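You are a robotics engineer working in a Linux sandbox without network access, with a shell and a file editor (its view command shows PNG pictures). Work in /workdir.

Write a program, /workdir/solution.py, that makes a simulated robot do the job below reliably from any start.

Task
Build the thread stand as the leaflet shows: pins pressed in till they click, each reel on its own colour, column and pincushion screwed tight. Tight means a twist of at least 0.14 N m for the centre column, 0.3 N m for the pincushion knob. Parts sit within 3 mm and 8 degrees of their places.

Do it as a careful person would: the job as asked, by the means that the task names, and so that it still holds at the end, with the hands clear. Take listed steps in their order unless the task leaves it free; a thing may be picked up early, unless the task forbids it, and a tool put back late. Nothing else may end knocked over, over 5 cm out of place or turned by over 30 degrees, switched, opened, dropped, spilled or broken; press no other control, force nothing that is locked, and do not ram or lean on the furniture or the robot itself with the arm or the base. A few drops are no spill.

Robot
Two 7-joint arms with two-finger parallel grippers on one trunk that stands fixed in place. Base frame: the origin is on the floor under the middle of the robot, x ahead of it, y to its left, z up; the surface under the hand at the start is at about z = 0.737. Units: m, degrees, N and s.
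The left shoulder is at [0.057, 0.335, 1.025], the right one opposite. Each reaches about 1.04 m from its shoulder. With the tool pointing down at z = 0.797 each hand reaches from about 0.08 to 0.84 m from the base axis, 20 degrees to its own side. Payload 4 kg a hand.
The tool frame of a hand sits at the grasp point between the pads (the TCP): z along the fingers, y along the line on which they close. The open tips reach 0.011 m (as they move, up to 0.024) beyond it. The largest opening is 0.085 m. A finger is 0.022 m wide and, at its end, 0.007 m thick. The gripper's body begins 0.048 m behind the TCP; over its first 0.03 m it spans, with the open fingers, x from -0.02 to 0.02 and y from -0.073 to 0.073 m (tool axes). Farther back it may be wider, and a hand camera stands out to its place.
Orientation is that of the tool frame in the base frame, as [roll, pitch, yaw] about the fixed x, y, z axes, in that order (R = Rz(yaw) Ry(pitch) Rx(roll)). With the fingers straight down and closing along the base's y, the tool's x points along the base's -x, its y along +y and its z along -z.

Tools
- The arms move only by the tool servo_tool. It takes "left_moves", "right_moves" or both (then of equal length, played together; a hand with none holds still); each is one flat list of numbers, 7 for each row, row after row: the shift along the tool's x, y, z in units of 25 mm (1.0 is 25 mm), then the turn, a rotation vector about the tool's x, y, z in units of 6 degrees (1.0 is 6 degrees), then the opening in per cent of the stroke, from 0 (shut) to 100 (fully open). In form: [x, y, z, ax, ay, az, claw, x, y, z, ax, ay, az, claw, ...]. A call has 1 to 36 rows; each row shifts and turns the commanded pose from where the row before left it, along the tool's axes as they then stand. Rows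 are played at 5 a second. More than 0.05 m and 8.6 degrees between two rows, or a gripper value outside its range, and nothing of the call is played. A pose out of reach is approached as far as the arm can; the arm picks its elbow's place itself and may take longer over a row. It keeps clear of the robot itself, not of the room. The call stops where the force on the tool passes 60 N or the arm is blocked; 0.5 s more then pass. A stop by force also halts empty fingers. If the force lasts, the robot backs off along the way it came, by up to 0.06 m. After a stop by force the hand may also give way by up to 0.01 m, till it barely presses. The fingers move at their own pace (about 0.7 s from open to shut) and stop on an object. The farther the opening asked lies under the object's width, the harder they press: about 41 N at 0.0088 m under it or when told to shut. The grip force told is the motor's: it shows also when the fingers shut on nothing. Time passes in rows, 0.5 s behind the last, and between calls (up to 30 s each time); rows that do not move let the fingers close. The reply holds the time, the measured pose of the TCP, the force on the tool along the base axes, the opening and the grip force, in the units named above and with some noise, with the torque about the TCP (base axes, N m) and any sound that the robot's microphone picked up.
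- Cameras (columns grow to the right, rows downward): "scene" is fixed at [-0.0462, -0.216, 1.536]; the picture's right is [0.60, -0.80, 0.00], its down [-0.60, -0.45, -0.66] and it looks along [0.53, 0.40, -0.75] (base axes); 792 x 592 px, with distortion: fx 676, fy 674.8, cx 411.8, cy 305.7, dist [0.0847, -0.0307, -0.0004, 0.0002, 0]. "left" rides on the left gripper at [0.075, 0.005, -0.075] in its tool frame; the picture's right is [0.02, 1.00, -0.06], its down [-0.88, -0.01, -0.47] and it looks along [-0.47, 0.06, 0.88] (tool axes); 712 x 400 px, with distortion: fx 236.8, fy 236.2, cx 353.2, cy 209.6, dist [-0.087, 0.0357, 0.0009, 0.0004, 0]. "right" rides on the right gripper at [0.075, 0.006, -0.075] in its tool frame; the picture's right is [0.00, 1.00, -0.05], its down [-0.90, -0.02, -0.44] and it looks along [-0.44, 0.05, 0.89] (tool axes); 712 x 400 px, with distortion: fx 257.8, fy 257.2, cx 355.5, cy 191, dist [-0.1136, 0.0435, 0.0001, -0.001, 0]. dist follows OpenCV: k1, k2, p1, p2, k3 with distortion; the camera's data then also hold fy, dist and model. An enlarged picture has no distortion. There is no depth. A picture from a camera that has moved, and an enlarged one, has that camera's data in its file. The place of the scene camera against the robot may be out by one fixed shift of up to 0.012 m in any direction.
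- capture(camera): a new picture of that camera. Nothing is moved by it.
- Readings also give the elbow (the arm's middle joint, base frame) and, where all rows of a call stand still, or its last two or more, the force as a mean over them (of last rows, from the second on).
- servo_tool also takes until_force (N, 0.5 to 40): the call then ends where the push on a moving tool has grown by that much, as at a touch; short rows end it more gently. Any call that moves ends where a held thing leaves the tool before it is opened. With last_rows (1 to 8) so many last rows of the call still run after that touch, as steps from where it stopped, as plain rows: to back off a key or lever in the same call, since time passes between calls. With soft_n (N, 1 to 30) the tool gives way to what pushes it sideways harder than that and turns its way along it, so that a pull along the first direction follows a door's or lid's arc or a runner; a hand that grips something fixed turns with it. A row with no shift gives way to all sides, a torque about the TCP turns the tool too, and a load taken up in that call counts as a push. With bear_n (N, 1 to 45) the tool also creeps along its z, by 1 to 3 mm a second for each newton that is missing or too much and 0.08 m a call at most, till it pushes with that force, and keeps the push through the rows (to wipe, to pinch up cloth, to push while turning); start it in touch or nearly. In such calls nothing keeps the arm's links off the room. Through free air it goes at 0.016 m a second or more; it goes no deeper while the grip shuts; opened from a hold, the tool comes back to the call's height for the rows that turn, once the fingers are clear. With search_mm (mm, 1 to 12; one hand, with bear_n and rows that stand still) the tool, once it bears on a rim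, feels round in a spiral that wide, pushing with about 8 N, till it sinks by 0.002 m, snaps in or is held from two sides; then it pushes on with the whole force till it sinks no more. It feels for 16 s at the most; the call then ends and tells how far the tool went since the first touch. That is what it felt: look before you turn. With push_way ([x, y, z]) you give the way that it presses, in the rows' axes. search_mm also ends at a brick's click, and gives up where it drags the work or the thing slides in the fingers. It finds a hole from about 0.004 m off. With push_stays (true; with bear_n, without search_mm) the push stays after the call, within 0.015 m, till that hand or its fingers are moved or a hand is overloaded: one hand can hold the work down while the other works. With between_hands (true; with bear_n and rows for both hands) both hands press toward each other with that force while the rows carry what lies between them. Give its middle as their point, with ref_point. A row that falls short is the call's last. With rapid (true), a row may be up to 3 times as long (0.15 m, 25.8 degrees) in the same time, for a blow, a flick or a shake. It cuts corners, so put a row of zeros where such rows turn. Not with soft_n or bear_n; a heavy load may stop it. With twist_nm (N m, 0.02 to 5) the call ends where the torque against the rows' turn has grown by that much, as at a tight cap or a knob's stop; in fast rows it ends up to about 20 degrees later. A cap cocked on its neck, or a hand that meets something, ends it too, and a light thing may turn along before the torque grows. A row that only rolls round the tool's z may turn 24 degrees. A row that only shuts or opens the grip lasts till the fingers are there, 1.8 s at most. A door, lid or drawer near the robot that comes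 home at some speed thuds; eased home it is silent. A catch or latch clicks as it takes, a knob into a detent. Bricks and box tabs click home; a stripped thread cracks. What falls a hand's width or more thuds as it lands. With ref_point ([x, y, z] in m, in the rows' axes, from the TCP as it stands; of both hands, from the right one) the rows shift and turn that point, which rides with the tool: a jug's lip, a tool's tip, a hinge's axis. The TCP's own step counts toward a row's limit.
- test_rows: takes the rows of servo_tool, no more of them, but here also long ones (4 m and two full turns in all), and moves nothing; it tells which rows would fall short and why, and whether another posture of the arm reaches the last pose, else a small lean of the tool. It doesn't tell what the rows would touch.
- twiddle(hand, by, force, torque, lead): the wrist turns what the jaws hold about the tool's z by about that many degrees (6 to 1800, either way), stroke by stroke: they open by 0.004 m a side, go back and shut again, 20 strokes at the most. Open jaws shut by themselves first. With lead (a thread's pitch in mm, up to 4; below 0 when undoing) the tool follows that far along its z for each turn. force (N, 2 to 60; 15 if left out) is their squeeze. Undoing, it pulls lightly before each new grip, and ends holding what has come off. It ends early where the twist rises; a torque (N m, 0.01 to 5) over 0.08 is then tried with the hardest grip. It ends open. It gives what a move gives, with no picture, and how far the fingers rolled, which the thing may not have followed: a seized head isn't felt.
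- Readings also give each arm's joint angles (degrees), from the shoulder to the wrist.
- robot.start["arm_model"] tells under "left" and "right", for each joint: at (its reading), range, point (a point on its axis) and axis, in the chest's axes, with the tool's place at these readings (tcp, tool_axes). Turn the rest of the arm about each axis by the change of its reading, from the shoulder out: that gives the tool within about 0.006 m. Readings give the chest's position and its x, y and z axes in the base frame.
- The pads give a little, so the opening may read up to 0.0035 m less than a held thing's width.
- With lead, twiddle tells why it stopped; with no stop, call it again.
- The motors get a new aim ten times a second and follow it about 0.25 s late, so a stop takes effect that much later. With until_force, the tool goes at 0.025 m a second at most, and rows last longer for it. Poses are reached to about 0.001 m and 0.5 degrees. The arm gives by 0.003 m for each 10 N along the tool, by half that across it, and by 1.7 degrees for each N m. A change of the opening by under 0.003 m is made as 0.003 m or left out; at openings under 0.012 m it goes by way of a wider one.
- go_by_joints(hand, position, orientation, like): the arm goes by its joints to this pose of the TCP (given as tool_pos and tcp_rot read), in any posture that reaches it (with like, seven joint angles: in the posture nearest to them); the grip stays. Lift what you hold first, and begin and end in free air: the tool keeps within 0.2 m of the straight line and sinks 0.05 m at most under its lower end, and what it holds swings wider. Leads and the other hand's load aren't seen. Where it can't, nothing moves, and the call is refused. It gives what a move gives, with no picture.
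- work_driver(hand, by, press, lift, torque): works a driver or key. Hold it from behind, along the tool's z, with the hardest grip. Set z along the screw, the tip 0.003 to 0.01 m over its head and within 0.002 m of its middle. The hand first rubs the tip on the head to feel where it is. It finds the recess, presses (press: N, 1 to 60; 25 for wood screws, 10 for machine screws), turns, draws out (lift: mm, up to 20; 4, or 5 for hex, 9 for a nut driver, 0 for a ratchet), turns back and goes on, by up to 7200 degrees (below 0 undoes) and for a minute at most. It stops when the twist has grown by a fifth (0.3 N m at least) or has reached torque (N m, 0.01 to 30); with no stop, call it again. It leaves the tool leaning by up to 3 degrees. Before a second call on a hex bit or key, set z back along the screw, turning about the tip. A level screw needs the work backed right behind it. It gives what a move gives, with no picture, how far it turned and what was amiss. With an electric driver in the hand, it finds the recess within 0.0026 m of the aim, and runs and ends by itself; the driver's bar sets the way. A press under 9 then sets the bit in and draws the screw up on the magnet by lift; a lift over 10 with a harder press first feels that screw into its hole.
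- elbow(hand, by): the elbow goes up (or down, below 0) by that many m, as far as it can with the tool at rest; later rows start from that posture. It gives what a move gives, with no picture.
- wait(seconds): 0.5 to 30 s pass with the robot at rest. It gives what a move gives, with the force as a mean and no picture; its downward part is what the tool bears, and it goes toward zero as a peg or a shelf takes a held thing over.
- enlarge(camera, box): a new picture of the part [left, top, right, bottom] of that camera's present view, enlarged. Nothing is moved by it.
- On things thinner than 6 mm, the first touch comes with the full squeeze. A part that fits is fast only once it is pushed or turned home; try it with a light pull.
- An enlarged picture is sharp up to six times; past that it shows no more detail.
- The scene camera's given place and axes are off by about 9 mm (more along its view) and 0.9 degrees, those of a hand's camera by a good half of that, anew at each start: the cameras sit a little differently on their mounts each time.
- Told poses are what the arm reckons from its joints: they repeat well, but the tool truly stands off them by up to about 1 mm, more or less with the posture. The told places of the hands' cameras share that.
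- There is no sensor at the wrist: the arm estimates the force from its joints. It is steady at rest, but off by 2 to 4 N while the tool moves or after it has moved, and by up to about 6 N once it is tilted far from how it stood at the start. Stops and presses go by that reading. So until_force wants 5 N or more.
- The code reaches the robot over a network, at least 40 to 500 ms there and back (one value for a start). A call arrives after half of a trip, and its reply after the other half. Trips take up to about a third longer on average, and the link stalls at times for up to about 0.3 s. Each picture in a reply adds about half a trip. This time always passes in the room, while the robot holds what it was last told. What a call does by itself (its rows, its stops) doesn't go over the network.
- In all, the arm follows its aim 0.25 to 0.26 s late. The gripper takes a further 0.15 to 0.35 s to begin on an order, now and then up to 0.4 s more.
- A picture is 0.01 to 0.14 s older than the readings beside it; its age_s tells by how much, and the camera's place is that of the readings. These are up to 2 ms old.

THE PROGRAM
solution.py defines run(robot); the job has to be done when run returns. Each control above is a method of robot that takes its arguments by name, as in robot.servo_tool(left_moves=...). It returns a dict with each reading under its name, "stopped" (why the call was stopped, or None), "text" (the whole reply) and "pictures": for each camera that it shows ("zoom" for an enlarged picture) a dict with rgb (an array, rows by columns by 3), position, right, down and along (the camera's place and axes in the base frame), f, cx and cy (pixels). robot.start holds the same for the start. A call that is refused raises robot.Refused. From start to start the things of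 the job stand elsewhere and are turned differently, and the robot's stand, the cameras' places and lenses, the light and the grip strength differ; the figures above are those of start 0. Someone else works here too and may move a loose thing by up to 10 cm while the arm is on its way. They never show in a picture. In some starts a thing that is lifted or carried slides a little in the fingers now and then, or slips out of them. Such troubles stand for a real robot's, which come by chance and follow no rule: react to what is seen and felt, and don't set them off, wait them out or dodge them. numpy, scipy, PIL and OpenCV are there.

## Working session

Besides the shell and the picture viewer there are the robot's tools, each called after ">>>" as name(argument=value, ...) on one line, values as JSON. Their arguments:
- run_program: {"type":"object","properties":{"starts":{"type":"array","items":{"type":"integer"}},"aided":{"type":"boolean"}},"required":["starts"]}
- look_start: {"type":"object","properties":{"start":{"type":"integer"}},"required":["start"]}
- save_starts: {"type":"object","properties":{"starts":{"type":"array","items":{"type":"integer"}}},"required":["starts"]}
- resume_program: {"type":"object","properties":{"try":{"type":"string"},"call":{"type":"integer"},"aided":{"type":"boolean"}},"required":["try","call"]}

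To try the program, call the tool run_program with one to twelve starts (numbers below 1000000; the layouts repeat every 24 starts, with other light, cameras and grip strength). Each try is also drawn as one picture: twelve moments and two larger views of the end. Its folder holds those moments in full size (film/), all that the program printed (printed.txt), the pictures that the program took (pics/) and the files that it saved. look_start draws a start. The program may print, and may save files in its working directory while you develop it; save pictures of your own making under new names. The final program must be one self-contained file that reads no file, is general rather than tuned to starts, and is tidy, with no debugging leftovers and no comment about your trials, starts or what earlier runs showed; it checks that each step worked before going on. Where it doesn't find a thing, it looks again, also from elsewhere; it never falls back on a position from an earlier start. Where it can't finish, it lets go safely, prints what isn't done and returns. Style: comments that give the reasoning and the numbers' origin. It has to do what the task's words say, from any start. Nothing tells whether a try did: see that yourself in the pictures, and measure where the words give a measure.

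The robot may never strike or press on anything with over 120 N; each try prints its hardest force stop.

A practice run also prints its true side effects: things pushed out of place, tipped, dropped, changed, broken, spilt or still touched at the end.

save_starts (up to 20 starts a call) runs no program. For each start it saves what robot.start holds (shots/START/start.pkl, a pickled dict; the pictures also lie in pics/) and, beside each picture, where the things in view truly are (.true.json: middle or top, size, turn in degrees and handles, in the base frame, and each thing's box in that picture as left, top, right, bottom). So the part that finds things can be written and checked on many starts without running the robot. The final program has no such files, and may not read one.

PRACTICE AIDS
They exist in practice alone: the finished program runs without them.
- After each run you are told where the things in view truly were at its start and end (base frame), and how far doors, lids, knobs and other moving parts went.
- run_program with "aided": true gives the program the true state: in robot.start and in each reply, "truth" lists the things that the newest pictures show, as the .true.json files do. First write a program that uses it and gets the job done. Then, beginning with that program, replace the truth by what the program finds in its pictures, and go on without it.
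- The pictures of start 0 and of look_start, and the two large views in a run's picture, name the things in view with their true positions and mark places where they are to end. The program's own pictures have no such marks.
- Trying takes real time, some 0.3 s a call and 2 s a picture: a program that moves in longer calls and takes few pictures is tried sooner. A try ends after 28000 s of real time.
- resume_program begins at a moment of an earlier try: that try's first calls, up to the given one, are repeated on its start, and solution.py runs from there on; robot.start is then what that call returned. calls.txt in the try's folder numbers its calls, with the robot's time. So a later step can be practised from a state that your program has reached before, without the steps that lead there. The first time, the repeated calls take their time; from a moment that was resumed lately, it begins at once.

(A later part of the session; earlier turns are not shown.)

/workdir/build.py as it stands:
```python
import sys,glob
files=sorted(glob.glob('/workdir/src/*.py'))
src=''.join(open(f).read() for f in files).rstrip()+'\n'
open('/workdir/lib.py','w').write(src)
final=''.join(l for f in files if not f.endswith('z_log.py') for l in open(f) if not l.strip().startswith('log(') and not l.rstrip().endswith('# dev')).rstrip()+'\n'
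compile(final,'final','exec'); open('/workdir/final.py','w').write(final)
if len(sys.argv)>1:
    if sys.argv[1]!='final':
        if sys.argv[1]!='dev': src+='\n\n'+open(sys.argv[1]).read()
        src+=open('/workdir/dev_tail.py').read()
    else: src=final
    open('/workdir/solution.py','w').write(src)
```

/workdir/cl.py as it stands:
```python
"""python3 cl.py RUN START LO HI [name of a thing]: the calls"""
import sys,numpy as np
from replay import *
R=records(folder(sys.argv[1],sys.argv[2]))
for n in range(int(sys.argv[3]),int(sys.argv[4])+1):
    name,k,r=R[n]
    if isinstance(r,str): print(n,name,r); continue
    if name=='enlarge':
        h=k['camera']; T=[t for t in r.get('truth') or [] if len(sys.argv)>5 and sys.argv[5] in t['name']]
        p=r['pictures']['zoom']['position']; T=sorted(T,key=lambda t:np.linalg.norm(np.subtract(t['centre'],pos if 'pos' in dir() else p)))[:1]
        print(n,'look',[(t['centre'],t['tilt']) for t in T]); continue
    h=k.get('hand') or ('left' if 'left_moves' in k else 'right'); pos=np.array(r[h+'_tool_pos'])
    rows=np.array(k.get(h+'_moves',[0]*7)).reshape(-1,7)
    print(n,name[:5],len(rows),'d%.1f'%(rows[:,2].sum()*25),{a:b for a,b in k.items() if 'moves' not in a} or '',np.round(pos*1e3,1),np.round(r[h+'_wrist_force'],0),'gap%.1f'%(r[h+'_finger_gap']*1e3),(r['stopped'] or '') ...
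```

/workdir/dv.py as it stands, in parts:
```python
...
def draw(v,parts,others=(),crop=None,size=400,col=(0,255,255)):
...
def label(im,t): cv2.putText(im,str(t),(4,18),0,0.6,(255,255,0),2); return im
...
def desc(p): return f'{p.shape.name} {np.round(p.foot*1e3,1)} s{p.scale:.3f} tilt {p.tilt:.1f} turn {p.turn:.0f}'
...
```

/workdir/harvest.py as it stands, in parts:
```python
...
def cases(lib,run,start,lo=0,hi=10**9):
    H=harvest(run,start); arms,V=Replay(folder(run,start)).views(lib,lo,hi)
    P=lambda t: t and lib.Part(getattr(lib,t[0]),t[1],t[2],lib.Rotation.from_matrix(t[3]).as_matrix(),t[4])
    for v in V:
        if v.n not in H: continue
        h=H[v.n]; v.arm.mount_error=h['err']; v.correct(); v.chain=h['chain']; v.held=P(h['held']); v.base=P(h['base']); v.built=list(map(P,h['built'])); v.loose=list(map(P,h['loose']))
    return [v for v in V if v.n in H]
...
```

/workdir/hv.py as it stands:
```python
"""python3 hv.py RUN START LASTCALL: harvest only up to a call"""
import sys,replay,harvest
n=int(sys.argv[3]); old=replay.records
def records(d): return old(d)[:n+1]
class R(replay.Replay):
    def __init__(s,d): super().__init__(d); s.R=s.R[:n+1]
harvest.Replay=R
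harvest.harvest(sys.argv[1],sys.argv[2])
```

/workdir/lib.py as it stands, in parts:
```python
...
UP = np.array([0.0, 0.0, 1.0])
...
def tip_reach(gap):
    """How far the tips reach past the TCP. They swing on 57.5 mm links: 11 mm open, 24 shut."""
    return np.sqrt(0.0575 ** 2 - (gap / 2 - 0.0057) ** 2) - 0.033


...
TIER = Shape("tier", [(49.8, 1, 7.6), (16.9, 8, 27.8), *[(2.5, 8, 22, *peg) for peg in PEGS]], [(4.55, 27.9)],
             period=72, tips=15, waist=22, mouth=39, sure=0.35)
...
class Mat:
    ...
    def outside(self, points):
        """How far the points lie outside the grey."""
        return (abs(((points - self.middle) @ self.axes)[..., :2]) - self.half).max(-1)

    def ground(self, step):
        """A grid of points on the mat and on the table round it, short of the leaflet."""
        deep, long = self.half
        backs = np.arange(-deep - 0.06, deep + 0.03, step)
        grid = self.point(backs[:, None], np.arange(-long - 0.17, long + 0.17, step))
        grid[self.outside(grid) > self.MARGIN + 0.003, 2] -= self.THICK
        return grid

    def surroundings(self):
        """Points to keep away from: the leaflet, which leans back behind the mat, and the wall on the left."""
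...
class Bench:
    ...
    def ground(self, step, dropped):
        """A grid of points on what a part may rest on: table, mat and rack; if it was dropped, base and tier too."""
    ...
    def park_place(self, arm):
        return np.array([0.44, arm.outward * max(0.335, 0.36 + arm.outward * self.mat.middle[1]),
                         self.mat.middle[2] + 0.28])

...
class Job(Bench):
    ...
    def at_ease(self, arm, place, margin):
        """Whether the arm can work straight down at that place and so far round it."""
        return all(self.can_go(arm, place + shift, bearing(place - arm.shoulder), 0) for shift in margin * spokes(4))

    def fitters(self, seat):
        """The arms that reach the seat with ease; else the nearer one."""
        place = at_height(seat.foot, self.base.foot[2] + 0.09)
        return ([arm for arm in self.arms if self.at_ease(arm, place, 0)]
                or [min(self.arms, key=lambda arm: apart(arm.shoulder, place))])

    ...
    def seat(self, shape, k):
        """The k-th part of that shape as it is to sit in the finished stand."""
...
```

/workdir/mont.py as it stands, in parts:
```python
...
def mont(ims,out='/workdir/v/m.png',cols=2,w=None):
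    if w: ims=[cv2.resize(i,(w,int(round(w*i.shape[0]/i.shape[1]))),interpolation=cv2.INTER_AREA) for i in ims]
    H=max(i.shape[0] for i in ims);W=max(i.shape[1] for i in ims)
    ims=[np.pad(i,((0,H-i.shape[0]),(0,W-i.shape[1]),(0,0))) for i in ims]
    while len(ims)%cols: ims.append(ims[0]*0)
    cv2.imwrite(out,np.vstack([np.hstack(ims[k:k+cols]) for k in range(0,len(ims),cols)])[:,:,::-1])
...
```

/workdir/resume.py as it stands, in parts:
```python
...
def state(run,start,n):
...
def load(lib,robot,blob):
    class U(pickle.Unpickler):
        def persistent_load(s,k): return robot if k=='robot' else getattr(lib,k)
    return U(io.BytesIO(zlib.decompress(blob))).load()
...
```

>>> run_program(starts=[1011,1016,1021,1028,1013,1019,1023,1030], aided=true)

```text
start 1011: the program ran to its end; ended at 2009 s after 1077 calls; force stops 0; side effects: none; picture: runs/034_start1011/film.png
truly, at the start (base frame, m): thread stand base middle [0.462, 0.291, 0.758], turned -80.0 degrees; red cotton reel middle [0.48, 0.448, 0.762], turned -153.0 degrees; orange cotton reel middle [0.341, 0.58, 0.762], turned -140.0 degrees; yellow cotton reel middle [0.341, 0.65, 0.762], turned 10.0 degrees; green cotton reel middle [0.305, 0.675, 0.762], turned -137.0 degrees; blue cotton reel middle [0.379, 0.415, 0.762], turned -61.0 degrees; purple cotton reel middle [0.265, 0.48, 0.762], turned -49.0 degrees; wound bobbin middle [0.407, 0.005, 0.746], turned 171.0 degrees; wound bobbin middle [0.391, 0.109, 0.746], turned -56.0 degrees; wound bobbin middle [0.27, 0.24, 0.746], turned 70.0 degrees; wound bobbin middle [0.299, 0.381, 0.746], turned 18.0 degrees; wound bobbin middle [0.353, -0.061, 0.746], turned 166.0 degrees; bobbin tier middle [0.543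, -0.069, 0.754], turned 162.0 degrees; spool pin middle [0.518, 0.474, 0.77], turned 93.0 degrees; spool pin middle [0.494, 0.52, 0.77], turned 6.0 degrees; spool pin middle [0.51, 0.552, 0.77], turned -158.0 degrees
truly, at the end (base frame, m): thread stand base middle [0.462, 0.293, 0.758], turned -93.0 degrees; red cotton reel middle [0.4, 0.296, 0.785], turned -178.0 degrees; orange cotton reel middle [0.429, 0.241, 0.785], turned -145.0 degrees; yellow cotton reel middle [0.49, 0.237, 0.785], turned -4.0 degrees; green cotton reel middle [0.524, 0.289, 0.785], turned -142.0 degrees; blue cotton reel middle [0.496, 0.344, 0.785], turned -66.0 degrees; purple cotton reel middle [0.434, 0.349, 0.785], turned -78.0 degrees; wound bobbin middle [0.449, 0.259, 0.86], turned -167.0 degrees; wound bobbin middle [0.427, 0.294, 0.86], turned -45.0 degrees; wound bobbin middle [0.493, 0.311, 0.86], turned 83.0 degrees; wound bobbin middle [0.453, 0.326, 0.86], turned 14.0 degrees; wound bobbin middle [0.49, 0.269, 0.86], turned 180.0 degrees; bobbin tier middle [0.462, 0.292, 0.86], turned -165.0 degrees; spool pin middle [0.4, 0.296, 0.782], turned 66.0 degrees; spool pin middle [0.428, 0.24, 0.782], turned 2.0 degrees; spool pin middle [0.49, 0.237, 0.782], turned -165.0 degrees
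real 3166 cpu 137

start 1016: the program ran to its end; ended at 1629 s after 855 calls; force stops 0; side effects: none; picture: runs/034_start1016/film.png
truly, at the start (base frame, m): thread stand base middle [0.59, 0.058, 0.767], turned -111.0 degrees; red cotton reel middle [0.385, 0.186, 0.762], turned -145.0 degrees; orange cotton reel middle [0.459, 0.24, 0.771], turned 40.0 degrees; yellow cotton reel middle [0.654, 0.568, 0.762], turned 98.0 degrees; green cotton reel middle [0.511, 0.294, 0.771], turned 67.0 degrees; blue cotton reel middle [0.611, 0.356, 0.771], turned -75.0 degrees; purple cotton reel middle [0.418, 0.333, 0.762], turned 49.0 degrees; wound bobbin middle [0.418, 0.014, 0.755], turned -169.0 degrees; wound bobbin middle [0.343, -0.251, 0.755], turned 65.0 degrees; wound bobbin middle [0.385, 0.056, 0.755], turned -78.0 degrees; wound bobbin middle [0.343, -0.285, 0.755], turned -113.0 degrees; wound bobbin middle [0.473, -0.011, 0.755], turned 98.0 degrees; bobbin tier middle [0.523, -0.275, 0.763], turned -29.0 degrees; spool pin middle [0.698, 0.24, 0.779], turned -38.0 degrees; spool pin middle [0.681, 0.268, 0.779], turned 61.0 degrees; spool pin middle [0.718, 0.313, 0.779], turned 29.0 degrees
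truly, at the end (base frame, m): thread stand base middle [0.588, 0.059, 0.767], turned -121.0 degrees; red cotton reel middle [0.536, 0.09, 0.793], turned -147.0 degrees; orange cotton reel middle [0.535, 0.029, 0.793], turned 37.0 degrees; yellow cotton reel middle [0.587, -0.002, 0.793], turned 95.0 degrees; green cotton reel middle [0.64, 0.027, 0.793], turned 65.0 degrees; blue cotton reel middle [0.641, 0.088, 0.793], turned -79.0 degrees; purple cotton reel middle [0.589, 0.12, 0.793], turned 48.0 degrees; wound bobbin middle [0.622, 0.062, 0.866], turned -160.0 degrees; wound bobbin middle [0.561, 0.037, 0.866], turned 74.0 degrees; wound bobbin middle [0.601, 0.027, 0.866], turned -82.0 degrees; wound bobbin middle [0.558, 0.077, 0.866], turned -62.0 degrees; wound bobbin middle [0.595, 0.093, 0.866], turned -88.0 degrees; bobbin tier middle [0.588, 0.059, 0.866], turned -49.0 degrees; spool pin middle [0.535, 0.03, 0.79], turned -46.0 degrees; spool pin middle [0.536, 0.09, 0.79], turned 53.0 degrees; spool pin middle [0.64, 0.027, 0.79], turned -15.0 degrees
real 3122 cpu 92

start 1021: the program ran to its end; ended at 2453 s after 1212 calls; force stops 0; side effects: none; picture: runs/034_start1021/film.png
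truly, at the start (base frame, m): thread stand base middle [0.526, 0.182, 0.767], turned -124.0 degrees; red cotton reel middle [0.396, 0.428, 0.771], turned 120.0 degrees; orange cotton reel middle [0.508, 0.413, 0.771], turned -148.0 degrees; yellow cotton reel middle [0.39, 0.275, 0.771], turned 173.0 degrees; green cotton reel middle [0.573, 0.614, 0.762], turned 34.0 degrees; blue cotton reel middle [0.592, 0.541, 0.771], turned -83.0 degrees; purple cotton reel middle [0.512, 0.552, 0.771], turned -19.0 degrees; wound bobbin middle [0.347, -0.246, 0.755], turned 151.0 degrees; wound bobbin middle [0.397, -0.079, 0.755], turned 176.0 degrees; wound bobbin middle [0.448, 0.028, 0.755], turned 107.0 degrees; wound bobbin middle [0.343, 0.166, 0.755], turned 93.0 degrees; wound bobbin middle [0.342, 0.114, 0.755], turned -159.0 degrees; bobbin tier middle [0.577, -0.188, 0.763], turned 6.0 degrees; spool pin middle [0.632, 0.269, 0.78], turned -90.0 degrees; spool pin middle [0.642, 0.336, 0.78], turned 137.0 degrees; spool pin middle [0.625, 0.381, 0.78], turned -85.0 degrees
truly, at the end (base frame, m): thread stand base middle [0.526, 0.182, 0.767], turned -124.0 degrees; red cotton reel middle [0.474, 0.216, 0.794], turned 112.0 degrees; orange cotton reel middle [0.469, 0.154, 0.794], turned -154.0 degrees; yellow cotton reel middle [0.521, 0.119, 0.794], turned 166.0 degrees; green cotton reel middle [0.58, 0.145, 0.794], turned 36.0 degrees; blue cotton reel middle [0.582, 0.21, 0.794], turned -87.0 degrees; purple cotton reel middle [0.53, 0.244, 0.794], turned -23.0 degrees; wound bobbin middle [0.537, 0.216, 0.869], turned 117.0 degrees; wound bobbin middle [0.562, 0.182, 0.869], turned 14.0 degrees; wound bobbin middle [0.538, 0.148, 0.869], turned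 120.0 degrees; wound bobbin middle [0.498, 0.203, 0.869], turned 88.0 degrees; wound bobbin middle [0.498, 0.161, 0.869], turned -154.0 degrees; bobbin tier middle [0.526, 0.182, 0.869], turned 18.0 degrees; spool pin middle [0.47, 0.155, 0.791], turned -95.0 degrees; spool pin middle [0.565, 0.164, 0.776], turned 84.0 degrees; spool pin middle [0.474, 0.217, 0.791], turned -90.0 degrees
real 4084 cpu 139

start 1028: the program ran to its end; ended at 2239 s after 1089 calls; force stops 0; side effects: none; picture: runs/034_start1028/film.png
truly, at the start (base frame, m): thread stand base middle [0.444, 0.102, 0.757], turned -93.0 degrees; red cotton reel middle [0.36, 0.268, 0.761], turned -34.0 degrees; orange cotton reel middle [0.315, 0.098, 0.761], turned 99.0 degrees; green cotton reel middle [0.275, 0.222, 0.761], turned 60.0 degrees; blue cotton reel middle [0.418, 0.354, 0.761], turned 112.0 degrees; purple cotton reel middle [0.416, 0.524, 0.761], turned 128.0 degrees; wound bobbin middle [0.272, 0.112, 0.745], turned 169.0 degrees; wound bobbin middle [0.476, -0.085, 0.745], turned -81.0 degrees; wound bobbin middle [0.392, -0.391, 0.736], turned 135.0 degrees; wound bobbin middle [0.271, -0.189, 0.745], turned -116.0 degrees; wound bobbin middle [0.246, 0.003, 0.736], turned 21.0 degrees; bobbin tier middle [0.543, -0.254, 0.753], turned 3.0 degrees; spool pin middle [0.531, 0.273, 0.77], turned -134.0 degrees; spool pin middle [0.506, 0.328, 0.77], turned 133.0 degrees; spool pin middle [0.509, 0.347, 0.77], turned 144.0 degrees; spool pin middle [0.53, 0.392, 0.77], turned 97.0 degrees
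truly, at the end (base frame, m): thread stand base middle [0.443, 0.103, 0.757], turned -99.0 degrees; red cotton reel middle [0.38, 0.113, 0.785], turned -52.0 degrees; orange cotton reel middle [0.403, 0.054, 0.785], turned 112.0 degrees; yellow cotton reel middle [0.466, 0.045, 0.785], turned -95.0 degrees; green cotton reel middle [0.506, 0.094, 0.785], turned 64.0 degrees; blue cotton reel middle [0.482, 0.152, 0.785], turned 115.0 degrees; purple cotton reel middle [0.42, 0.162, 0.785], turned 130.0 degrees; wound bobbin middle [0.408, 0.109, 0.861], turned 169.0 degrees; wound bobbin middle [0.47, 0.077, 0.861], turned -78.0 degrees; wound bobbin middle [0.476, 0.119, 0.861], turned 86.0 degrees; wound bobbin middle [0.427, 0.071, 0.861], turned -163.0 degrees; wound bobbin middle [0.439, 0.139, 0.861], turned -60.0 degrees; bobbin tier middle [0.444, 0.103, 0.861], turned -27.0 degrees; spool pin middle [0.381, 0.113, 0.782], turned 128.0 degrees; spool pin middle [0.42, 0.162, 0.782], turned 80.0 degrees; spool pin middle [0.483, 0.152, 0.782], turned 157.0 degrees
real 3934 cpu 172

start 1013: the program ran to its end; ended at 1083 s after 590 calls; force stops 0; side effects: stand tier is still touched; picture: runs/034_start1013/film.png
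truly, at the start (base frame, m): thread stand base middle [0.569, 0.125, 0.769], turned -97.0 degrees; red cotton reel middle [0.408, 0.242, 0.773], turned 18.0 degrees; orange cotton reel middle [0.524, 0.252, 0.773], turned 13.0 degrees; yellow cotton reel middle [0.575, 0.422, 0.773], turned -99.0 degrees; green cotton reel middle [0.387, 0.203, 0.773], turned 162.0 degrees; blue cotton reel middle [0.618, 0.478, 0.773], turned 6.0 degrees; purple cotton reel middle [0.457, 0.386, 0.773], turned 148.0 degrees; wound bobbin middle [0.36, 0.098, 0.758], turned 89.0 degrees; wound bobbin middle [0.48, 0.002, 0.758], turned 137.0 degrees; wound bobbin middle [0.339, -0.112, 0.758], turned -6.0 degrees; wound bobbin middle [0.4, 0.01, 0.758], turned -85.0 degrees; wound bobbin middle [0.534, -0.064, 0.758], turned -112.0 degrees; bobbin tier middle [0.541, -0.248, 0.766], turned 91.0 degrees; spool pin middle [0.677, 0.266, 0.782], turned 138.0 degrees; spool pin middle [0.7, 0.282, 0.782], turned 79.0 degrees; spool pin middle [0.677, 0.345, 0.782], turned -103.0 degrees
truly, at the end (base frame, m): thread stand base middle [0.569, 0.125, 0.769], turned -97.0 degrees; red cotton reel middle [0.508, 0.133, 0.796], turned -28.0 degrees; orange cotton reel middle [0.532, 0.076, 0.796], turned 19.0 degrees; yellow cotton reel middle [0.592, 0.069, 0.796], turned -94.0 degrees; green cotton reel middle [0.63, 0.118, 0.796], turned 169.0 degrees; blue cotton reel middle [0.606, 0.174, 0.796], turned 12.0 degrees; purple cotton reel middle [0.545, 0.181, 0.796], turned 153.0 degrees; wound bobbin middle [0.36, 0.098, 0.758], turned 89.0 degrees; wound bobbin middle [0.48, 0.001, 0.758], turned 137.0 degrees; wound bobbin middle [0.339, -0.112, 0.758], turned -6.0 degrees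; wound bobbin middle [0.4, 0.01, 0.758], turned -85.0 degrees; wound bobbin middle [0.534, -0.065, 0.758], turned -112.0 degrees; bobbin tier middle [0.438, -0.335, 1.008], turned 50.0 degrees; spool pin middle [0.532, 0.076, 0.793], turned 134.0 degrees; spool pin middle [0.63, 0.118, 0.793], turned 98.0 degrees; spool pin middle [0.508, 0.132, 0.793], turned -130.0 degrees
Not finished: there is no room to put the tier down. Still to be fitted: 1 x tier, 5 x bobbin, 1 x pincushion.
real 1912 cpu 67

start 1019: the program ran to its end; ended at 1770 s after 958 calls; force stops 0; side effects: none; picture: runs/034_start1019/film.png
truly, at the start (base frame, m): thread stand base middle [0.401, 0.088, 0.763], turned -22.0 degrees; red cotton reel middle [0.28, 0.248, 0.767], turned -81.0 degrees; orange cotton reel middle [0.288, 0.352, 0.767], turned 25.0 degrees; yellow cotton reel middle [0.47, 0.382, 0.767], turned 164.0 degrees; green cotton reel middle [0.444, 0.446, 0.767], turned -180.0 degrees; blue cotton reel middle [0.275, 0.412, 0.767], turned 49.0 degrees; purple cotton reel middle [0.291, 0.578, 0.758], turned 162.0 degrees; wound bobbin middle [0.333, -0.357, 0.743], turned 138.0 degrees; wound bobbin middle [0.355, -0.074, 0.751], turned 175.0 degrees; wound bobbin middle [0.286, -0.212, 0.751], turned -90.0 degrees; wound bobbin middle [0.248, 0.034, 0.743], turned 32.0 degrees; wound bobbin middle [0.484, -0.29, 0.751], turned -166.0 degrees; bobbin tier middle [0.577, -0.214, 0.759], turned -116.0 degrees; spool pin middle [0.509, 0.298, 0.775], turned 99.0 degrees; spool pin middle [0.525, 0.335, 0.775], turned 32.0 degrees; spool pin middle [0.524, 0.372, 0.775], turned -88.0 degrees
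truly, at the end (base frame, m): thread stand base middle [0.401, 0.089, 0.763], turned -22.0 degrees; red cotton reel middle [0.379, 0.033, 0.789], turned -102.0 degrees; orange cotton reel middle [0.437, 0.041, 0.789], turned 15.0 degrees; yellow cotton reel middle [0.46, 0.096, 0.789], turned 153.0 degrees; green cotton reel middle [0.424, 0.144, 0.789], turned 178.0 degrees; blue cotton reel middle [0.364, 0.137, 0.789], turned 35.0 degrees; purple cotton reel middle [0.342, 0.081, 0.789], turned 102.0 degrees; wound bobbin middle [0.426, 0.065, 0.861], turned -175.0 degrees; wound bobbin middle [0.431, 0.105, 0.861], turned -169.0 degrees; wound bobbin middle [0.387, 0.057, 0.861], turned -90.0 degrees; wound bobbin middle [0.367, 0.092, 0.861], turned 26.0 degrees; wound bobbin middle [0.394, 0.122, 0.861], turned -132.0 degrees; bobbin tier middle [0.401, 0.089, 0.862], turned -96.0 degrees; spool pin middle [0.378, 0.033, 0.786], turned 99.0 degrees; spool pin middle [0.461, 0.097, 0.786], turned 29.0 degrees; spool pin middle [0.424, 0.144, 0.786], turned -90.0 degrees
real 2896 cpu 113

start 1023: the program ran to its end; ended at 1989 s after 943 calls; force stops 0; side effects: none; picture: runs/034_start1023/film.png
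truly, at the start (base frame, m): thread stand base middle [0.532, 0.171, 0.757], turned -92.0 degrees; red cotton reel middle [0.523, 0.565, 0.76], turned 89.0 degrees; orange cotton reel middle [0.508, 0.635, 0.752], turned -154.0 degrees; yellow cotton reel middle [0.374, 0.436, 0.76], turned -4.0 degrees; green cotton reel middle [0.517, 0.32, 0.76], turned -146.0 degrees; blue cotton reel middle [0.408, 0.531, 0.76], turned 23.0 degrees; purple cotton reel middle [0.373, 0.359, 0.76], turned -86.0 degrees; wound bobbin middle [0.473, -0.234, 0.745], turned 33.0 degrees; wound bobbin middle [0.326, 0.12, 0.745], turned 109.0 degrees; wound bobbin middle [0.293, 0.071, 0.74], turned -108.0 degrees; wound bobbin middle [0.347, 0.285, 0.745], turned -52.0 degrees; wound bobbin middle [0.273, -0.086, 0.74], turned 80.0 degrees; bobbin tier middle [0.615, -0.202, 0.753], turned 92.0 degrees; spool pin middle [0.613, 0.328, 0.769], turned 96.0 degrees; spool pin middle [0.619, 0.366, 0.769], turned -94.0 degrees; spool pin middle [0.624, 0.404, 0.769], turned 33.0 degrees
truly, at the end (base frame, m): thread stand base middle [0.534, 0.168, 0.757], turned -115.0 degrees; red cotton reel middle [0.478, 0.194, 0.783], turned 66.0 degrees; orange cotton reel middle [0.484, 0.133, 0.783], turned -177.0 degrees; yellow cotton reel middle [0.54, 0.107, 0.783], turned -7.0 degrees; green cotton reel middle [0.589, 0.143, 0.783], turned -148.0 degrees; blue cotton reel middle [0.584, 0.203, 0.783], turned 21.0 degrees; purple cotton reel middle [0.528, 0.229, 0.783], turned -87.0 degrees; wound bobbin middle [0.551, 0.137, 0.857], turned 45.0 degrees; wound bobbin middle [0.51, 0.143, 0.857], turned 117.0 degrees; wound bobbin middle [0.539, 0.204, 0.857], turned -93.0 degrees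; wound bobbin middle [0.502, 0.184, 0.857], turned -66.0 degrees; wound bobbin middle [0.569, 0.175, 0.857], turned 136.0 degrees; bobbin tier middle [0.534, 0.168, 0.858], turned 100.0 degrees; spool pin middle [0.484, 0.133, 0.781], turned 93.0 degrees; spool pin middle [0.54, 0.107, 0.781], turned -97.0 degrees; spool pin middle [0.478, 0.194, 0.781], turned 14.0 degrees
real 3139 cpu 112

start 1030: the program ran to its end; ended at 4728 s after 2296 calls; force stops 0; side effects: none; picture: runs/034_start1030/film.png
truly, at the start (base frame, m): thread stand base middle [0.558, 0.137, 0.771], turned -41.0 degrees; red cotton reel middle [0.515, 0.355, 0.775], turned 154.0 degrees; orange cotton reel middle [0.598, 0.45, 0.775], turned 98.0 degrees; yellow cotton reel middle [0.505, 0.404, 0.775], turned 37.0 degrees; green cotton reel middle [0.458, 0.357, 0.775], turned 154.0 degrees; blue cotton reel middle [0.597, 0.628, 0.759], turned 177.0 degrees; purple cotton reel middle [0.654, 0.507, 0.775], turned -49.0 degrees; wound bobbin middle [0.351, 0.101, 0.755], turned -79.0 degrees; wound bobbin middle [0.457, -0.323, 0.751], turned -147.0 degrees; wound bobbin middle [0.342, -0.005, 0.759], turned -4.0 degrees; wound bobbin middle [0.518, -0.148, 0.759], turned 44.0 degrees; wound bobbin middle [0.396, 0.0, 0.759], turned 80.0 degrees; bobbin tier middle [0.562, -0.244, 0.767], turned 158.0 degrees; spool pin middle [0.669, 0.304, 0.783], turned 131.0 degrees; spool pin middle [0.675, 0.341, 0.783], turned -135.0 degrees; spool pin middle [0.653, 0.387, 0.783], turned -63.0 degrees
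truly, at the end (base frame, m): thread stand base middle [0.559, 0.137, 0.771], turned -45.0 degrees; red cotton reel middle [0.516, 0.094, 0.798], turned 69.0 degrees; orange cotton reel middle [0.575, 0.078, 0.798], turned 93.0 degrees; yellow cotton reel middle [0.619, 0.121, 0.798], turned 32.0 degrees; green cotton reel middle [0.603, 0.18, 0.798], turned 148.0 degrees; blue cotton reel middle [0.543, 0.196, 0.798], turned -77.0 degrees; purple cotton reel middle [0.5, 0.153, 0.798], turned -109.0 degrees; wound bobbin middle [0.528, 0.154, 0.872], turned -59.0 degrees; wound bobbin middle [0.565, 0.172, 0.872], turned -123.0 degrees; wound bobbin middle [0.534, 0.113, 0.872], turned 1.0 degrees; wound bobbin middle [0.594, 0.142, 0.872], turned 42.0 degrees; wound bobbin middle [0.574, 0.106, 0.872], turned 90.0 degrees; bobbin tier middle [0.559, 0.137, 0.872], turned 170.0 degrees; spool pin middle [0.575, 0.078, 0.795], turned 124.0 degrees; spool pin middle [0.618, 0.121, 0.795], turned -143.0 degrees; spool pin middle [0.516, 0.094, 0.795], turned -59.0 degrees
real 6307 cpu 678
```

```bash
cd /workdir && awk '/STEP pin 2/{p=1} /STEP pin 5/{p=0} /STEP reel 3/{p=1} /STEP reel 4/{p=0} p' runs/034_start1021/log.txt | grep -v collect | cut -c1-190; echo; for s in 1011 1016 1021 1028 1013 1019 1023 1030; do echo "== $s"; grep -E "TROUBLE|caught" runs/034_start$s/log.txt | cut -c1-70 | tr '\n' ';' | sed 's/TROUBLE the//g' | cut -c1-900; echo; done
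```

```text
206 STEP pin 2
217 inspect pin (632.4 432.6 749.0) s0.971 tilt0.0 0.76 (0.2 0.3 0.2) [0.73 0.733 0.808]
217 pick left -12.8 270 0 0
223   gap -0.000125 (-0.1 0.3 0.3) 
225   load (-0.1 0.0 0.0) [0.692 0.693] (0.0 0.0 -0.1) 0.118
229   load (0.3 0.0 -0.0) [0.712 0.712] (0.0 0.0 0.5) 0.389
230   sight (0.7 -0.4 0.0) -0.0486 0.876
234   down (0.3 0.8 3.9) stopped in row 9 (le 
235   press (-0.7 0.6 42.3)  snap
239   sight (-0.0 0.1 0.0) 0.009 0.874
239   seated (0.1 -0.0 -0.2) -0 0.678
239 STEP pin 3
251 inspect pin (641.8 335.3 749.5) s0.967 tilt0.0 0.673 (0.2 0.4 0.2) [0.622 0.725 0.676]
251 pick left -12.8 330 0 0
258   gap -0.000103 (0.1 0.1 0.6) 
260   load (0.1 0.1 -0.0) [0.586 0.645] (0.7 -0.1 -2.6) -2.46
264   load SLID (0.1 0.4 -0.0) [0.433 0.567] (-13.6 0.5 21.5) -18
265   sight (0.7 0.1 0.0) -0.0349 0.88
267   touch (3.8 -2.2 19.7) 14.4
272   down (0.1 0.3 7.0) stopped in row 9 (le 
273   press (-1.7 0.1 49.9)  
280   press (-7.9 3.4 -25.7)  
283   sight (0.1 -0.0 0.0) 0.0042 0.851
283   seated (0.0 0.2 3.0) -0 0.84
283 STEP pin 4
295 inspect pin (666.5 488.7 749.4) s0.968 tilt0.0 0.663 (-0.2 -0.0 0.7) [0.554 0.705 0.724]
295 pick left -12.7 30 0 0
301   gap -0.000107 (0.1 -0.0 -0.2) 
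303   load (0.2 0.1 -0.0) [0.649 0.58] (0.0 0.1 0.3) 0.175
307   load (0.1 0.4 -0.0) [0.56 0.523] (0.0 0.4 0.1) 0.258
308   sight (-0.2 0.7 0.0) 0.0402 0.82
312   down (-0.2 -0.2 4.0) stopped in row 10 (l 
313   press (-1.3 0.3 42.7)  snap
317   sight (-0.3 0.0 0.0) 0.0235 0.813
317   seated (0.0 0.2 -0.2) -0 0.786
447 STEP reel 3
460 inspect green reel (573.2 612.8 739.9) s0.987 tilt0.0 0.846 (0.2 -1.1 -0.9) [0.823 0.85 0.843]
460 pick left -12.8 330 0 0
466   gap 8.21e-05 (0.1 0.1 0.4) 
468   load (0.5 0.5 0.0) [0.701 0.723] (0.0 0.5 0.0) -1.08
472   load (0.0 0.2 -0.0) [0.613 0.625] (0.0 0.2 -0.4) -1.06
473   sight (0.8 0.5 0.0) -0.0272 0.817
477   down (1.3 -0.7 11.3) stopped in row 25 (l 
478   feel (-5.7 -8.9 4.0)  it sank and bears again, or is held from two sides 
482   load (0.2 0.0 -0.0) [0.569 0.624] (-0.0 0.0 -0.5) -1.87
483   sight (-0.1 0.0 0.0) 0.00916 0.81
487   down (-0.2 0.0 3.9)  
488   feel (0.1 2.9 3.4)  
492   load (0.6 0.6 0.0) [0.586 0.651] (-1.5 0.5 -0.8) -3.99
493   sight (-0.0 -0.2 0.0) -0.0194 0.816
497   down (0.2 0.2 3.2) stopped in row 28 (l 
498   feel (0.2 3.4 3.2)  
499 TROUBLE the green reel does not go on
499 RECOVER reel 3
500 aside (600.7 46.7 794.3) 330 0.235
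503   load SLID (-1.7 0.4 0.0) [0.542 0.75] (-3.1 0.2 -0.6) -5.61
584 base base (524.8 181.6 750.2) s0.969 tilt0.0 146 0.646 [5.41 23.4 45.6 118 223 272]
584   seated (0.2 -0.2 10.5) 0.1 0.0615
584   seated (0.2 -0.2 10.5) 0.1 0.0615
584 STEP reel 3
597 inspect green reel (601.5 45.2 748.4) s0.994 tilt0.0 0.839 (-1.0 -0.7 -1.7) [0.821 0.842 0.822]
597 pick left -12.8 330 0 0
603   gap -0.00101 (0.1 0.2 0.6) 
605   load (0.5 -0.2 0.0) [0.716 0.74] (0.0 -0.1 0.1) -0.945
608   load (0.3 0.4 0.0) [0.621 0.643] (-0.1 0.4 0.1) -0.859
609   sight (0.6 -0.4 0.0) -0.0775 0.821
613   down (-0.1 -0.1 3.7)  
614   feel (3.5 -0.4 3.3)  
618   load (-0.1 0.4 0.0) [0.576 0.636] (-0.1 0.3 -0.4) -1.47
619   sight (-0.2 0.0 0.0) 0.031 0.819
623   down (0.6 -0.2 3.3)  
624   feel (0.6 3.2 3.2)  
628   load (-0.4 0.4 0.0) [0.56 0.636] (-0.1 0.4 -0.6) -1.62
629   sight (0.2 0.1 0.0) -0.00886 0.815
633   down (0.7 -0.7 3.4)  
634   feel (2.5 -1.9 -2.4)  it sank and bears again, or is held from two sides 
637   sight (0.2 0.0 0.0) -0.0158 0.728
637   seated (0.1 -0.2 1.3) 0 0.221
637 TROUBLE the green reel is not in its place
637 RECOVER reel 3
716 base base (524.8 181.6 750.2) s0.969 tilt0.0 146 0.581 [5.19 23.5 45.5 103 221 272]
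716   seated (2.3 -1.7 0.8) -0.1 0.744

== 1011
517  purple reel slipped out of the fingers;742  bobbin slipped out of the fingers;

== 1016

== 1021
499  green reel does not go on;637  green reel is not in its place;847  bobbin is not where it was;

== 1028
308  pin slipped out of the fingers;470  pin is not where it was;

== 1013
558 re is no room to put the tier down;561 re is no room to put the tier down;564 re is no room to put the tier down;567 re is no room to put the tier down;570 re is no room to put the tier down;573 re is no room to put the tier down;576 re is no room to put the tier down;579 re is no room to put the tier down;582 re is no room to put the tier down;585 re is no room to put the tier down;

== 1019
749  bobbin slipped out of the fingers;

== 1023

== 1030
283  pin slipped out of the fingers;484 TROUBLE go_by_joints was refused: it found no way there; nothing m;582  pin slipped out of the fingers;681  pin slipped out of the fingers;773  pin is not where it was;889  pin is not where it was;1026  pin slipped out of the fingers;1124  pin slipped out of the fingers;1244 TROUBLE go_by_joints was refused: it found no way there; nothing ;1349  pin slipped out of the fingers;1687  purple reel slipped out of the fingers;1964  bobbin slipped out of the fingers;
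```

```bash
cd /workdir && python3 cl.py 34 1021 261 284 | cut -c1-150; OMP_NUM_THREADS=1 python3 hv.py 34 1021 720 && cat > t17.py <<'E'
from dv import *
from harvest import cases
ims=[]
for v in cases(lib,34,1021,260,310):
    if v.chain[0]=='inspect' or v.n in (303,307): continue
    ims.append(label(draw(v,[v.held] if v.held else []),v.n))
    print(v.n,[(t['centre'],t['tilt']) for t in v.truth if 'pin' in t['name']])
mont(ims,cols=2)
E
OMP_NUM_THREADS=1 python3 t17.py
```

```text
261 servo 4 d-41.2  [641.  335.  879.7] [-0.  2. -1.] gap5.7  
262 servo 7 d0.2  [575.  147.3 878.9] [-0.  1. -0.] gap5.7  
263 servo 3 d16.7  [574.3 148.  861.9] [0. 0. 0.] gap5.7  
264 look []
265 look []
266 servo 5 d-12.9 {'until_force': 8} [571.7 160.7 874.5] [ 0.  0. -1.] gap5.7  
267 servo 23 d38.2 {'until_force': 6} [571.9 160.8 834.3] [ 1.  1. -1.] gap5.7  
268 servo 3 d-19.0  [571.7 160.4 854. ] [ 0.  0. -1.] gap5.7  
269 servo 5 d6.0 {'until_force': 9} [576.3 147.5 850.1] [ 1.  0. -2.] gap5.7  
270 servo 4 d5.8 {'until_force': 9} [576.1 147.  845.1] [-0. -0. -1.] gap5.7  
271 servo 3 d4.3 {'until_force': 9} [576.5 146.9 840.6] [0. 1. 0.] gap5.7  
272 servo 10 d15.1 {'until_force': 6} [576.5 147.5 831.9] [-0.  1.  2.] gap5.7 row 9 (left hand): the force on the tool changed by as much as was aske
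273 servo 19 d19.9  [574.6 147.2 831.3] [-2.  2. 28.] gap5.7  
274 servo 5 d-19.3  [576.  146.6 831.6] [0. 1. 2.] gap5.7  
275 servo 2 d0.0  [575.7 146.5 830.6] [-1.  1. -0.] gap14.1  
276 servo 6 d-45.9  [575.8 146.3 877.1] [-1.  1. -1.] gap14.1  
277 servo 2 d0.0  [575.7 146.3 877. ] [-1.  1. -1.] gap0.0  
278 servo 3 d19.2  [577.  146.9 857.6] [-1. -0.  0.] gap0.0  
279 servo 10 d11.8 {'until_force': 5} [577.2 146.2 845.3] [ 0.  1. -0.] gap0.0  
280 servo 19 d25.7  [569.3 149.8 820.4] [ 1.  1. -0.] gap0.0  
281 servo 4 d-0.4  [576.7 147.2 820.5] [-1.  1. -1.] gap0.0  
282 servo 3 d-30.0  [577.2 147.  850.5] [ 1.  1. -3.] gap0.0  
283 look []
284 servo 3 d-16.6  [577.1 147.  867.3] [-1.  0. -0.] gap0.0  
ended Diverged('call 721: servo_tool vs None')
260 [([0.469, 0.154, 0.791], 1), ([0.642, 0.336, 0.809], 0), ([0.474, 0.217, 0.791], 0)]
264 [([0.469, 0.154, 0.791], 1), ([0.574, 0.148, 0.833], 0), ([0.474, 0.217, 0.791], 0)]
265 [([0.469, 0.154, 0.791], 1), ([0.574, 0.148, 0.834], 0), ([0.474, 0.217, 0.791], 0)]
283 [([0.47, 0.154, 0.791], 0), ([0.558, 0.16, 0.788], 60), ([0.474, 0.217, 0.791], 0)]
308 [([0.47, 0.154, 0.791], 0), ([0.558, 0.16, 0.788], 59), ([0.474, 0.217, 0.791], 0)]
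```

View /workdir/v/m.png

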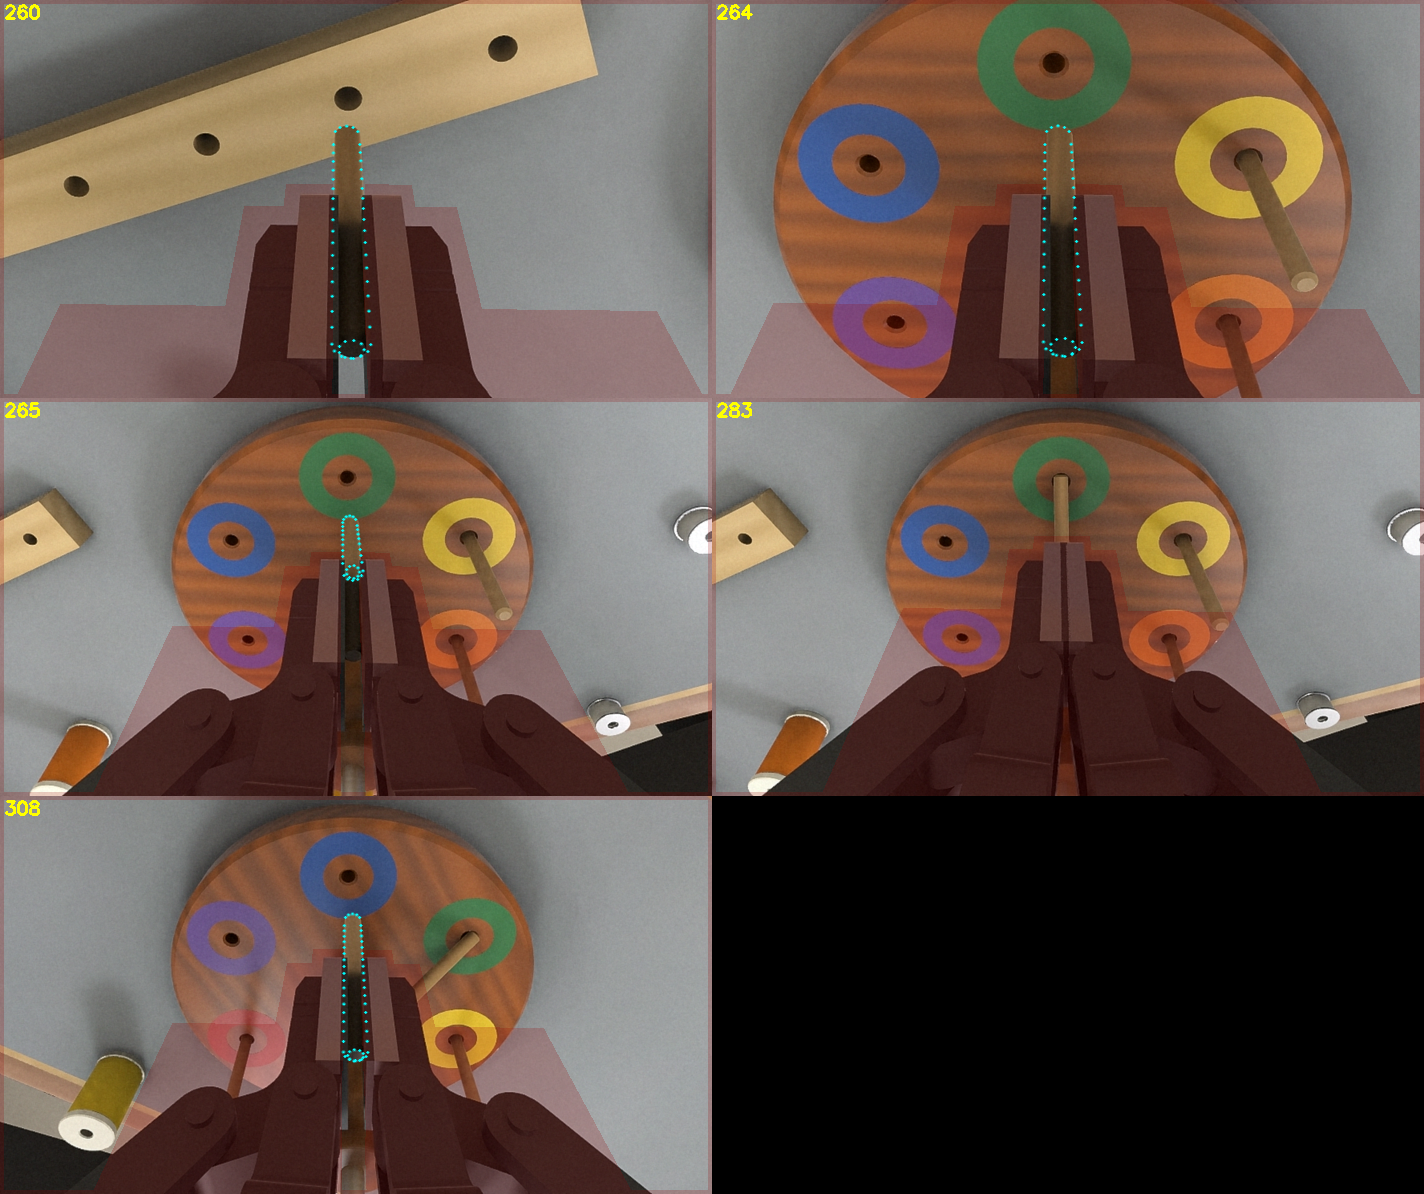

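```bash
cd /workdir && tail -32 runs/034_start1013/log.txt | head -14 | cut -c1-150; awk '/STEP tier/{p=1} /STEP bobbin 0/{p=0} p' runs/026_start5/log.txt | cut -c1-150; cat > t17.py <<'E'
from dv import *
import resume
J=resume.load(lib,None,resume.state(34,1013,558))
arm=[a for a in J.arms if a.load][0]; seat=J.seat(TIER,0); part=arm.held
print(arm.side,[a.side for a in J.fitters(seat)],J.mat.middle,J.mat.half,J.mat.turn,arm.upright_pitch)
self=J
reach=part.radius
obstacles = np.vstack([self.obstacles(), self.mat.surroundings()])
spots = self.mat.ground(0.03).reshape(-1, 3)
takers, over = self.fitters(seat), (part.shape.tips + tip_reach(0)) * UP
for spot in spots[self.mat.outside(spots) < -0.025 - reach]:
    clear = np.linalg.norm((obstacles - spot)[:, :2], axis=1).min() - reach
    if clear>0: print(spot,round(clear,3),[self.at_ease(o, spot + over, 0.02) for o in takers],[self.at_ease(o, spot + over, 0) for o in takers])
print([desc(p) for p in J.loose]); print([J.park_place(a) for a in J.arms],[a.shoulder for a in J.arms])
E
OMP_NUM_THREADS=1 python3 t17.py
```

```text
518 inspect purple reel (456.9 386.0 752.2) s0.969 tilt0.0 0.802 (0.1 -0.3 -1.0) [0.764 0.844 0.812]
518 pick left -13.2 110 0 0
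524   gap -0.000657 (0.1 0.1 0.1) 
526   load (0.1 0.1 0.0) [0.698 0.739] (-1.5 -0.0 -0.5) -2.93
530   load (0.3 -0.1 -0.0) [0.652 0.668] (0.1 -0.1 -0.4) -0.871
531   sight (-0.5 0.0 0.0) 0.00869 0.68
535   down (-0.1 0.3 -0.2)  
538   sight (0.2 0.2 0.0) 0.00286 0.659
538   seated (-0.3 0.7 1.8) 0 0.846
538 STEP tier 0
551 inspect tier (541.9 -248.1 752.2) s0.957 tilt0.0 0.712 (-0.6 -0.3 0.8) [0.769 0.709 0.657]
551 pick right -6.01 40 0 0
557   gap 0.000165 (0.4 0.5 -0.1) 
558 TROUBLE there is no room to put the tier down
598 STEP tier 0
609 inspect tier (540.5 -248.3 751.5) s0.958 tilt0.0 0.699 (-0.6 0.0 0.4) [0.77 0.693 0.635]
609 pick right -6.01 40 0 0
615   gap -9.52e-05 (-0.3 -0.8 -0.1) 
616 aside (410.9 -72.5 790.4) 30 0.1
620   load (-0.3 -0.3 0.0) [0.601 0.6] (-0.3 -0.3 -0.0) -0.0877
635 inspect tier (411.4 -72.2 752.6) s0.960 tilt0.0 0.764 (0.1 -0.2 0.3) [0.79 0.767 0.734]
635 pick left -12.9 340 0 0
641   gap -0.000438 (-0.3 -0.0 -0.0) 
643   load (-0.1 -0.3 0.0) [0.611 0.616] (-0.0 -0.3 -0.2) -0.135
646   load (0.2 -0.0 0.0) [0.636 0.635] (0.2 -0.0 -0.1) -0.149
647   sight (0.7 0.4 0.0) 0.0284 0.847
647   stud (-0.2 0.3 0.0)
651   down (0.4 0.2 1.3)  
654   sight (-0.1 0.2 0.0) -0.0362 0.749
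654   seated (0.5 0.5 1.0) 1.5 0.548
replay ended: Diverged('call 559: servo_tool vs None')
right ['left'] [0.5393 0.1152 0.7527] [0.1645 0.4315] -14.656081325384081 8.666811712562406e-11
[ 0.3986 -0.1287  0.7527] 0.003 [False] [False]
[ 0.4062 -0.0996  0.7527] 0.009 [False] [False]
[ 0.4138 -0.0706  0.7527] 0.024 [False] [True]
[0.4973 0.2487 0.7527] 0.009 [True] [True]
[0.5049 0.2777 0.7527] 0.031 [True] [True]
[0.5124 0.3067 0.7527] 0.056 [True] [True]
[0.52   0.3357 0.7527] 0.082 [True] [True]
[0.5276 0.3648 0.7527] 0.108 [True] [True]
[0.5352 0.3938 0.7527] 0.108 [True] [True]
[0.5428 0.4228 0.7527] 0.109 [True] [True]
[0.5504 0.4518 0.7527] 0.109 [True] [True]
[0.558  0.4808 0.7527] 0.105 [True] [True]
[ 0.42   -0.1653  0.7527] 0.006 [False] [False]
[ 0.4276 -0.1362  0.7527] 0.026 [False] [False]
[ 0.4352 -0.1072  0.7527] 0.037 [False] [False]
[ 0.4428 -0.0782  0.7527] 0.032 [False] [False]
[ 0.4504 -0.0492  0.7527] 0.003 [True] [True]
[0.5339 0.2701 0.7527] 0.015 [True] [True]
[0.5415 0.2991 0.7527] 0.042 [True] [True]
[0.5491 0.3281 0.7527] 0.07 [True] [True]
[0.5567 0.3572 0.7527] 0.079 [True] [True]
[0.5642 0.3862 0.7527] 0.078 [True] [True]
[0.5718 0.4152 0.7527] 0.079 [True] [True]
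[0.5794 0.4442 0.7527] 0.079 [True] [True]
[0.587  0.4733 0.7527] 0.075 [True] [True]
[ 0.4415 -0.2019  0.7527] 0.023 [False] [False]
[ 0.449  -0.1729  0.7527] 0.032 [False] [False]
[ 0.4566 -0.1438  0.7527] 0.048 [False] [False]
[ 0.4642 -0.1148  0.7527] 0.03 [False] [False]
[ 0.4718 -0.0858  0.7527] 0.01 [False] [False]
[0.5629 0.2625 0.7527] 0.003 [True] [True]
[0.5705 0.2915 0.7527] 0.032 [True] [True]
[0.5781 0.3205 0.7527] 0.049 [True] [True]
[0.5857 0.3496 0.7527] 0.049 [True] [True]
[0.5933 0.3786 0.7527] 0.048 [True] [True]
[0.6009 0.4076 0.7527] 0.049 [True] [True]
[0.6084 0.4366 0.7527] 0.049 [True] [True]
[0.616  0.4657 0.7527] 0.046 [True] [True]
[ 0.4705 -0.2095  0.7527] 0.053 [False] [False]
[ 0.4781 -0.1804  0.7527] 0.06 [False] [False]
[ 0.4857 -0.1514  0.7527] 0.043 [False] [False]
[ 0.4933 -0.1224  0.7527] 0.015 [False] [False]
[0.5995 0.2839 0.7527] 0.02 [True] [True]
[0.6071 0.313  0.7527] 0.019 [True] [True]
[0.6147 0.342  0.7527] 0.019 [True] [True]
[0.6223 0.371  0.7527] 0.018 [True] [True]
[0.6299 0.4    0.7527] 0.019 [True] [True]
[0.6375 0.4291 0.7527] 0.019 [True] [True]
[0.6451 0.4581 0.7527] 0.016 [True] [True]
[ 0.4995 -0.2171  0.7527] 0.083 [False] [False]
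[ 0.5071 -0.188   0.7527] 0.07 [False] [False]
[ 0.5147 -0.159   0.7527] 0.04 [False] [False]
[ 0.5223 -0.13    0.7527] 0.01 [False] [False]
[ 0.5285 -0.2247  0.7527] 0.071 [False] [False]
[ 0.5361 -0.1956  0.7527] 0.071 [False] [False]
[ 0.5437 -0.1666  0.7527] 0.046 [False] [False]
[ 0.5513 -0.1376  0.7527] 0.018 [False] [False]
[ 0.5817 -0.0215  0.7527] 0.005 [True] [True]
['pincushion [ 350.4 -191.5  750.6] s0.955 tilt 0.6 turn -0', 'bobbin [481.5   2.3 752.2] s0.955 tilt 1.7 turn 0', 'bobbin [401.2  10.3 752. ] s0.955 tilt 2.4 turn -0', 'bobbin [535.5 -63.7 752.2] s0.955 tilt 1.7 turn -0', 'bobbin [ 341.2 -111.2  751.3] s0.955 tilt 3.8 turn 0', 'bobbin [361.1  98.5 752.5] s0.955 tilt 1.6 turn -0']
[array([0.44  , 0.4752, 1.0327]), array([ 0.44  , -0.335 ,  1.0327])] [array([0.0623, 0.3351, 1.0247]), array([ 0.0614, -0.335 ,  1.0247])]
```

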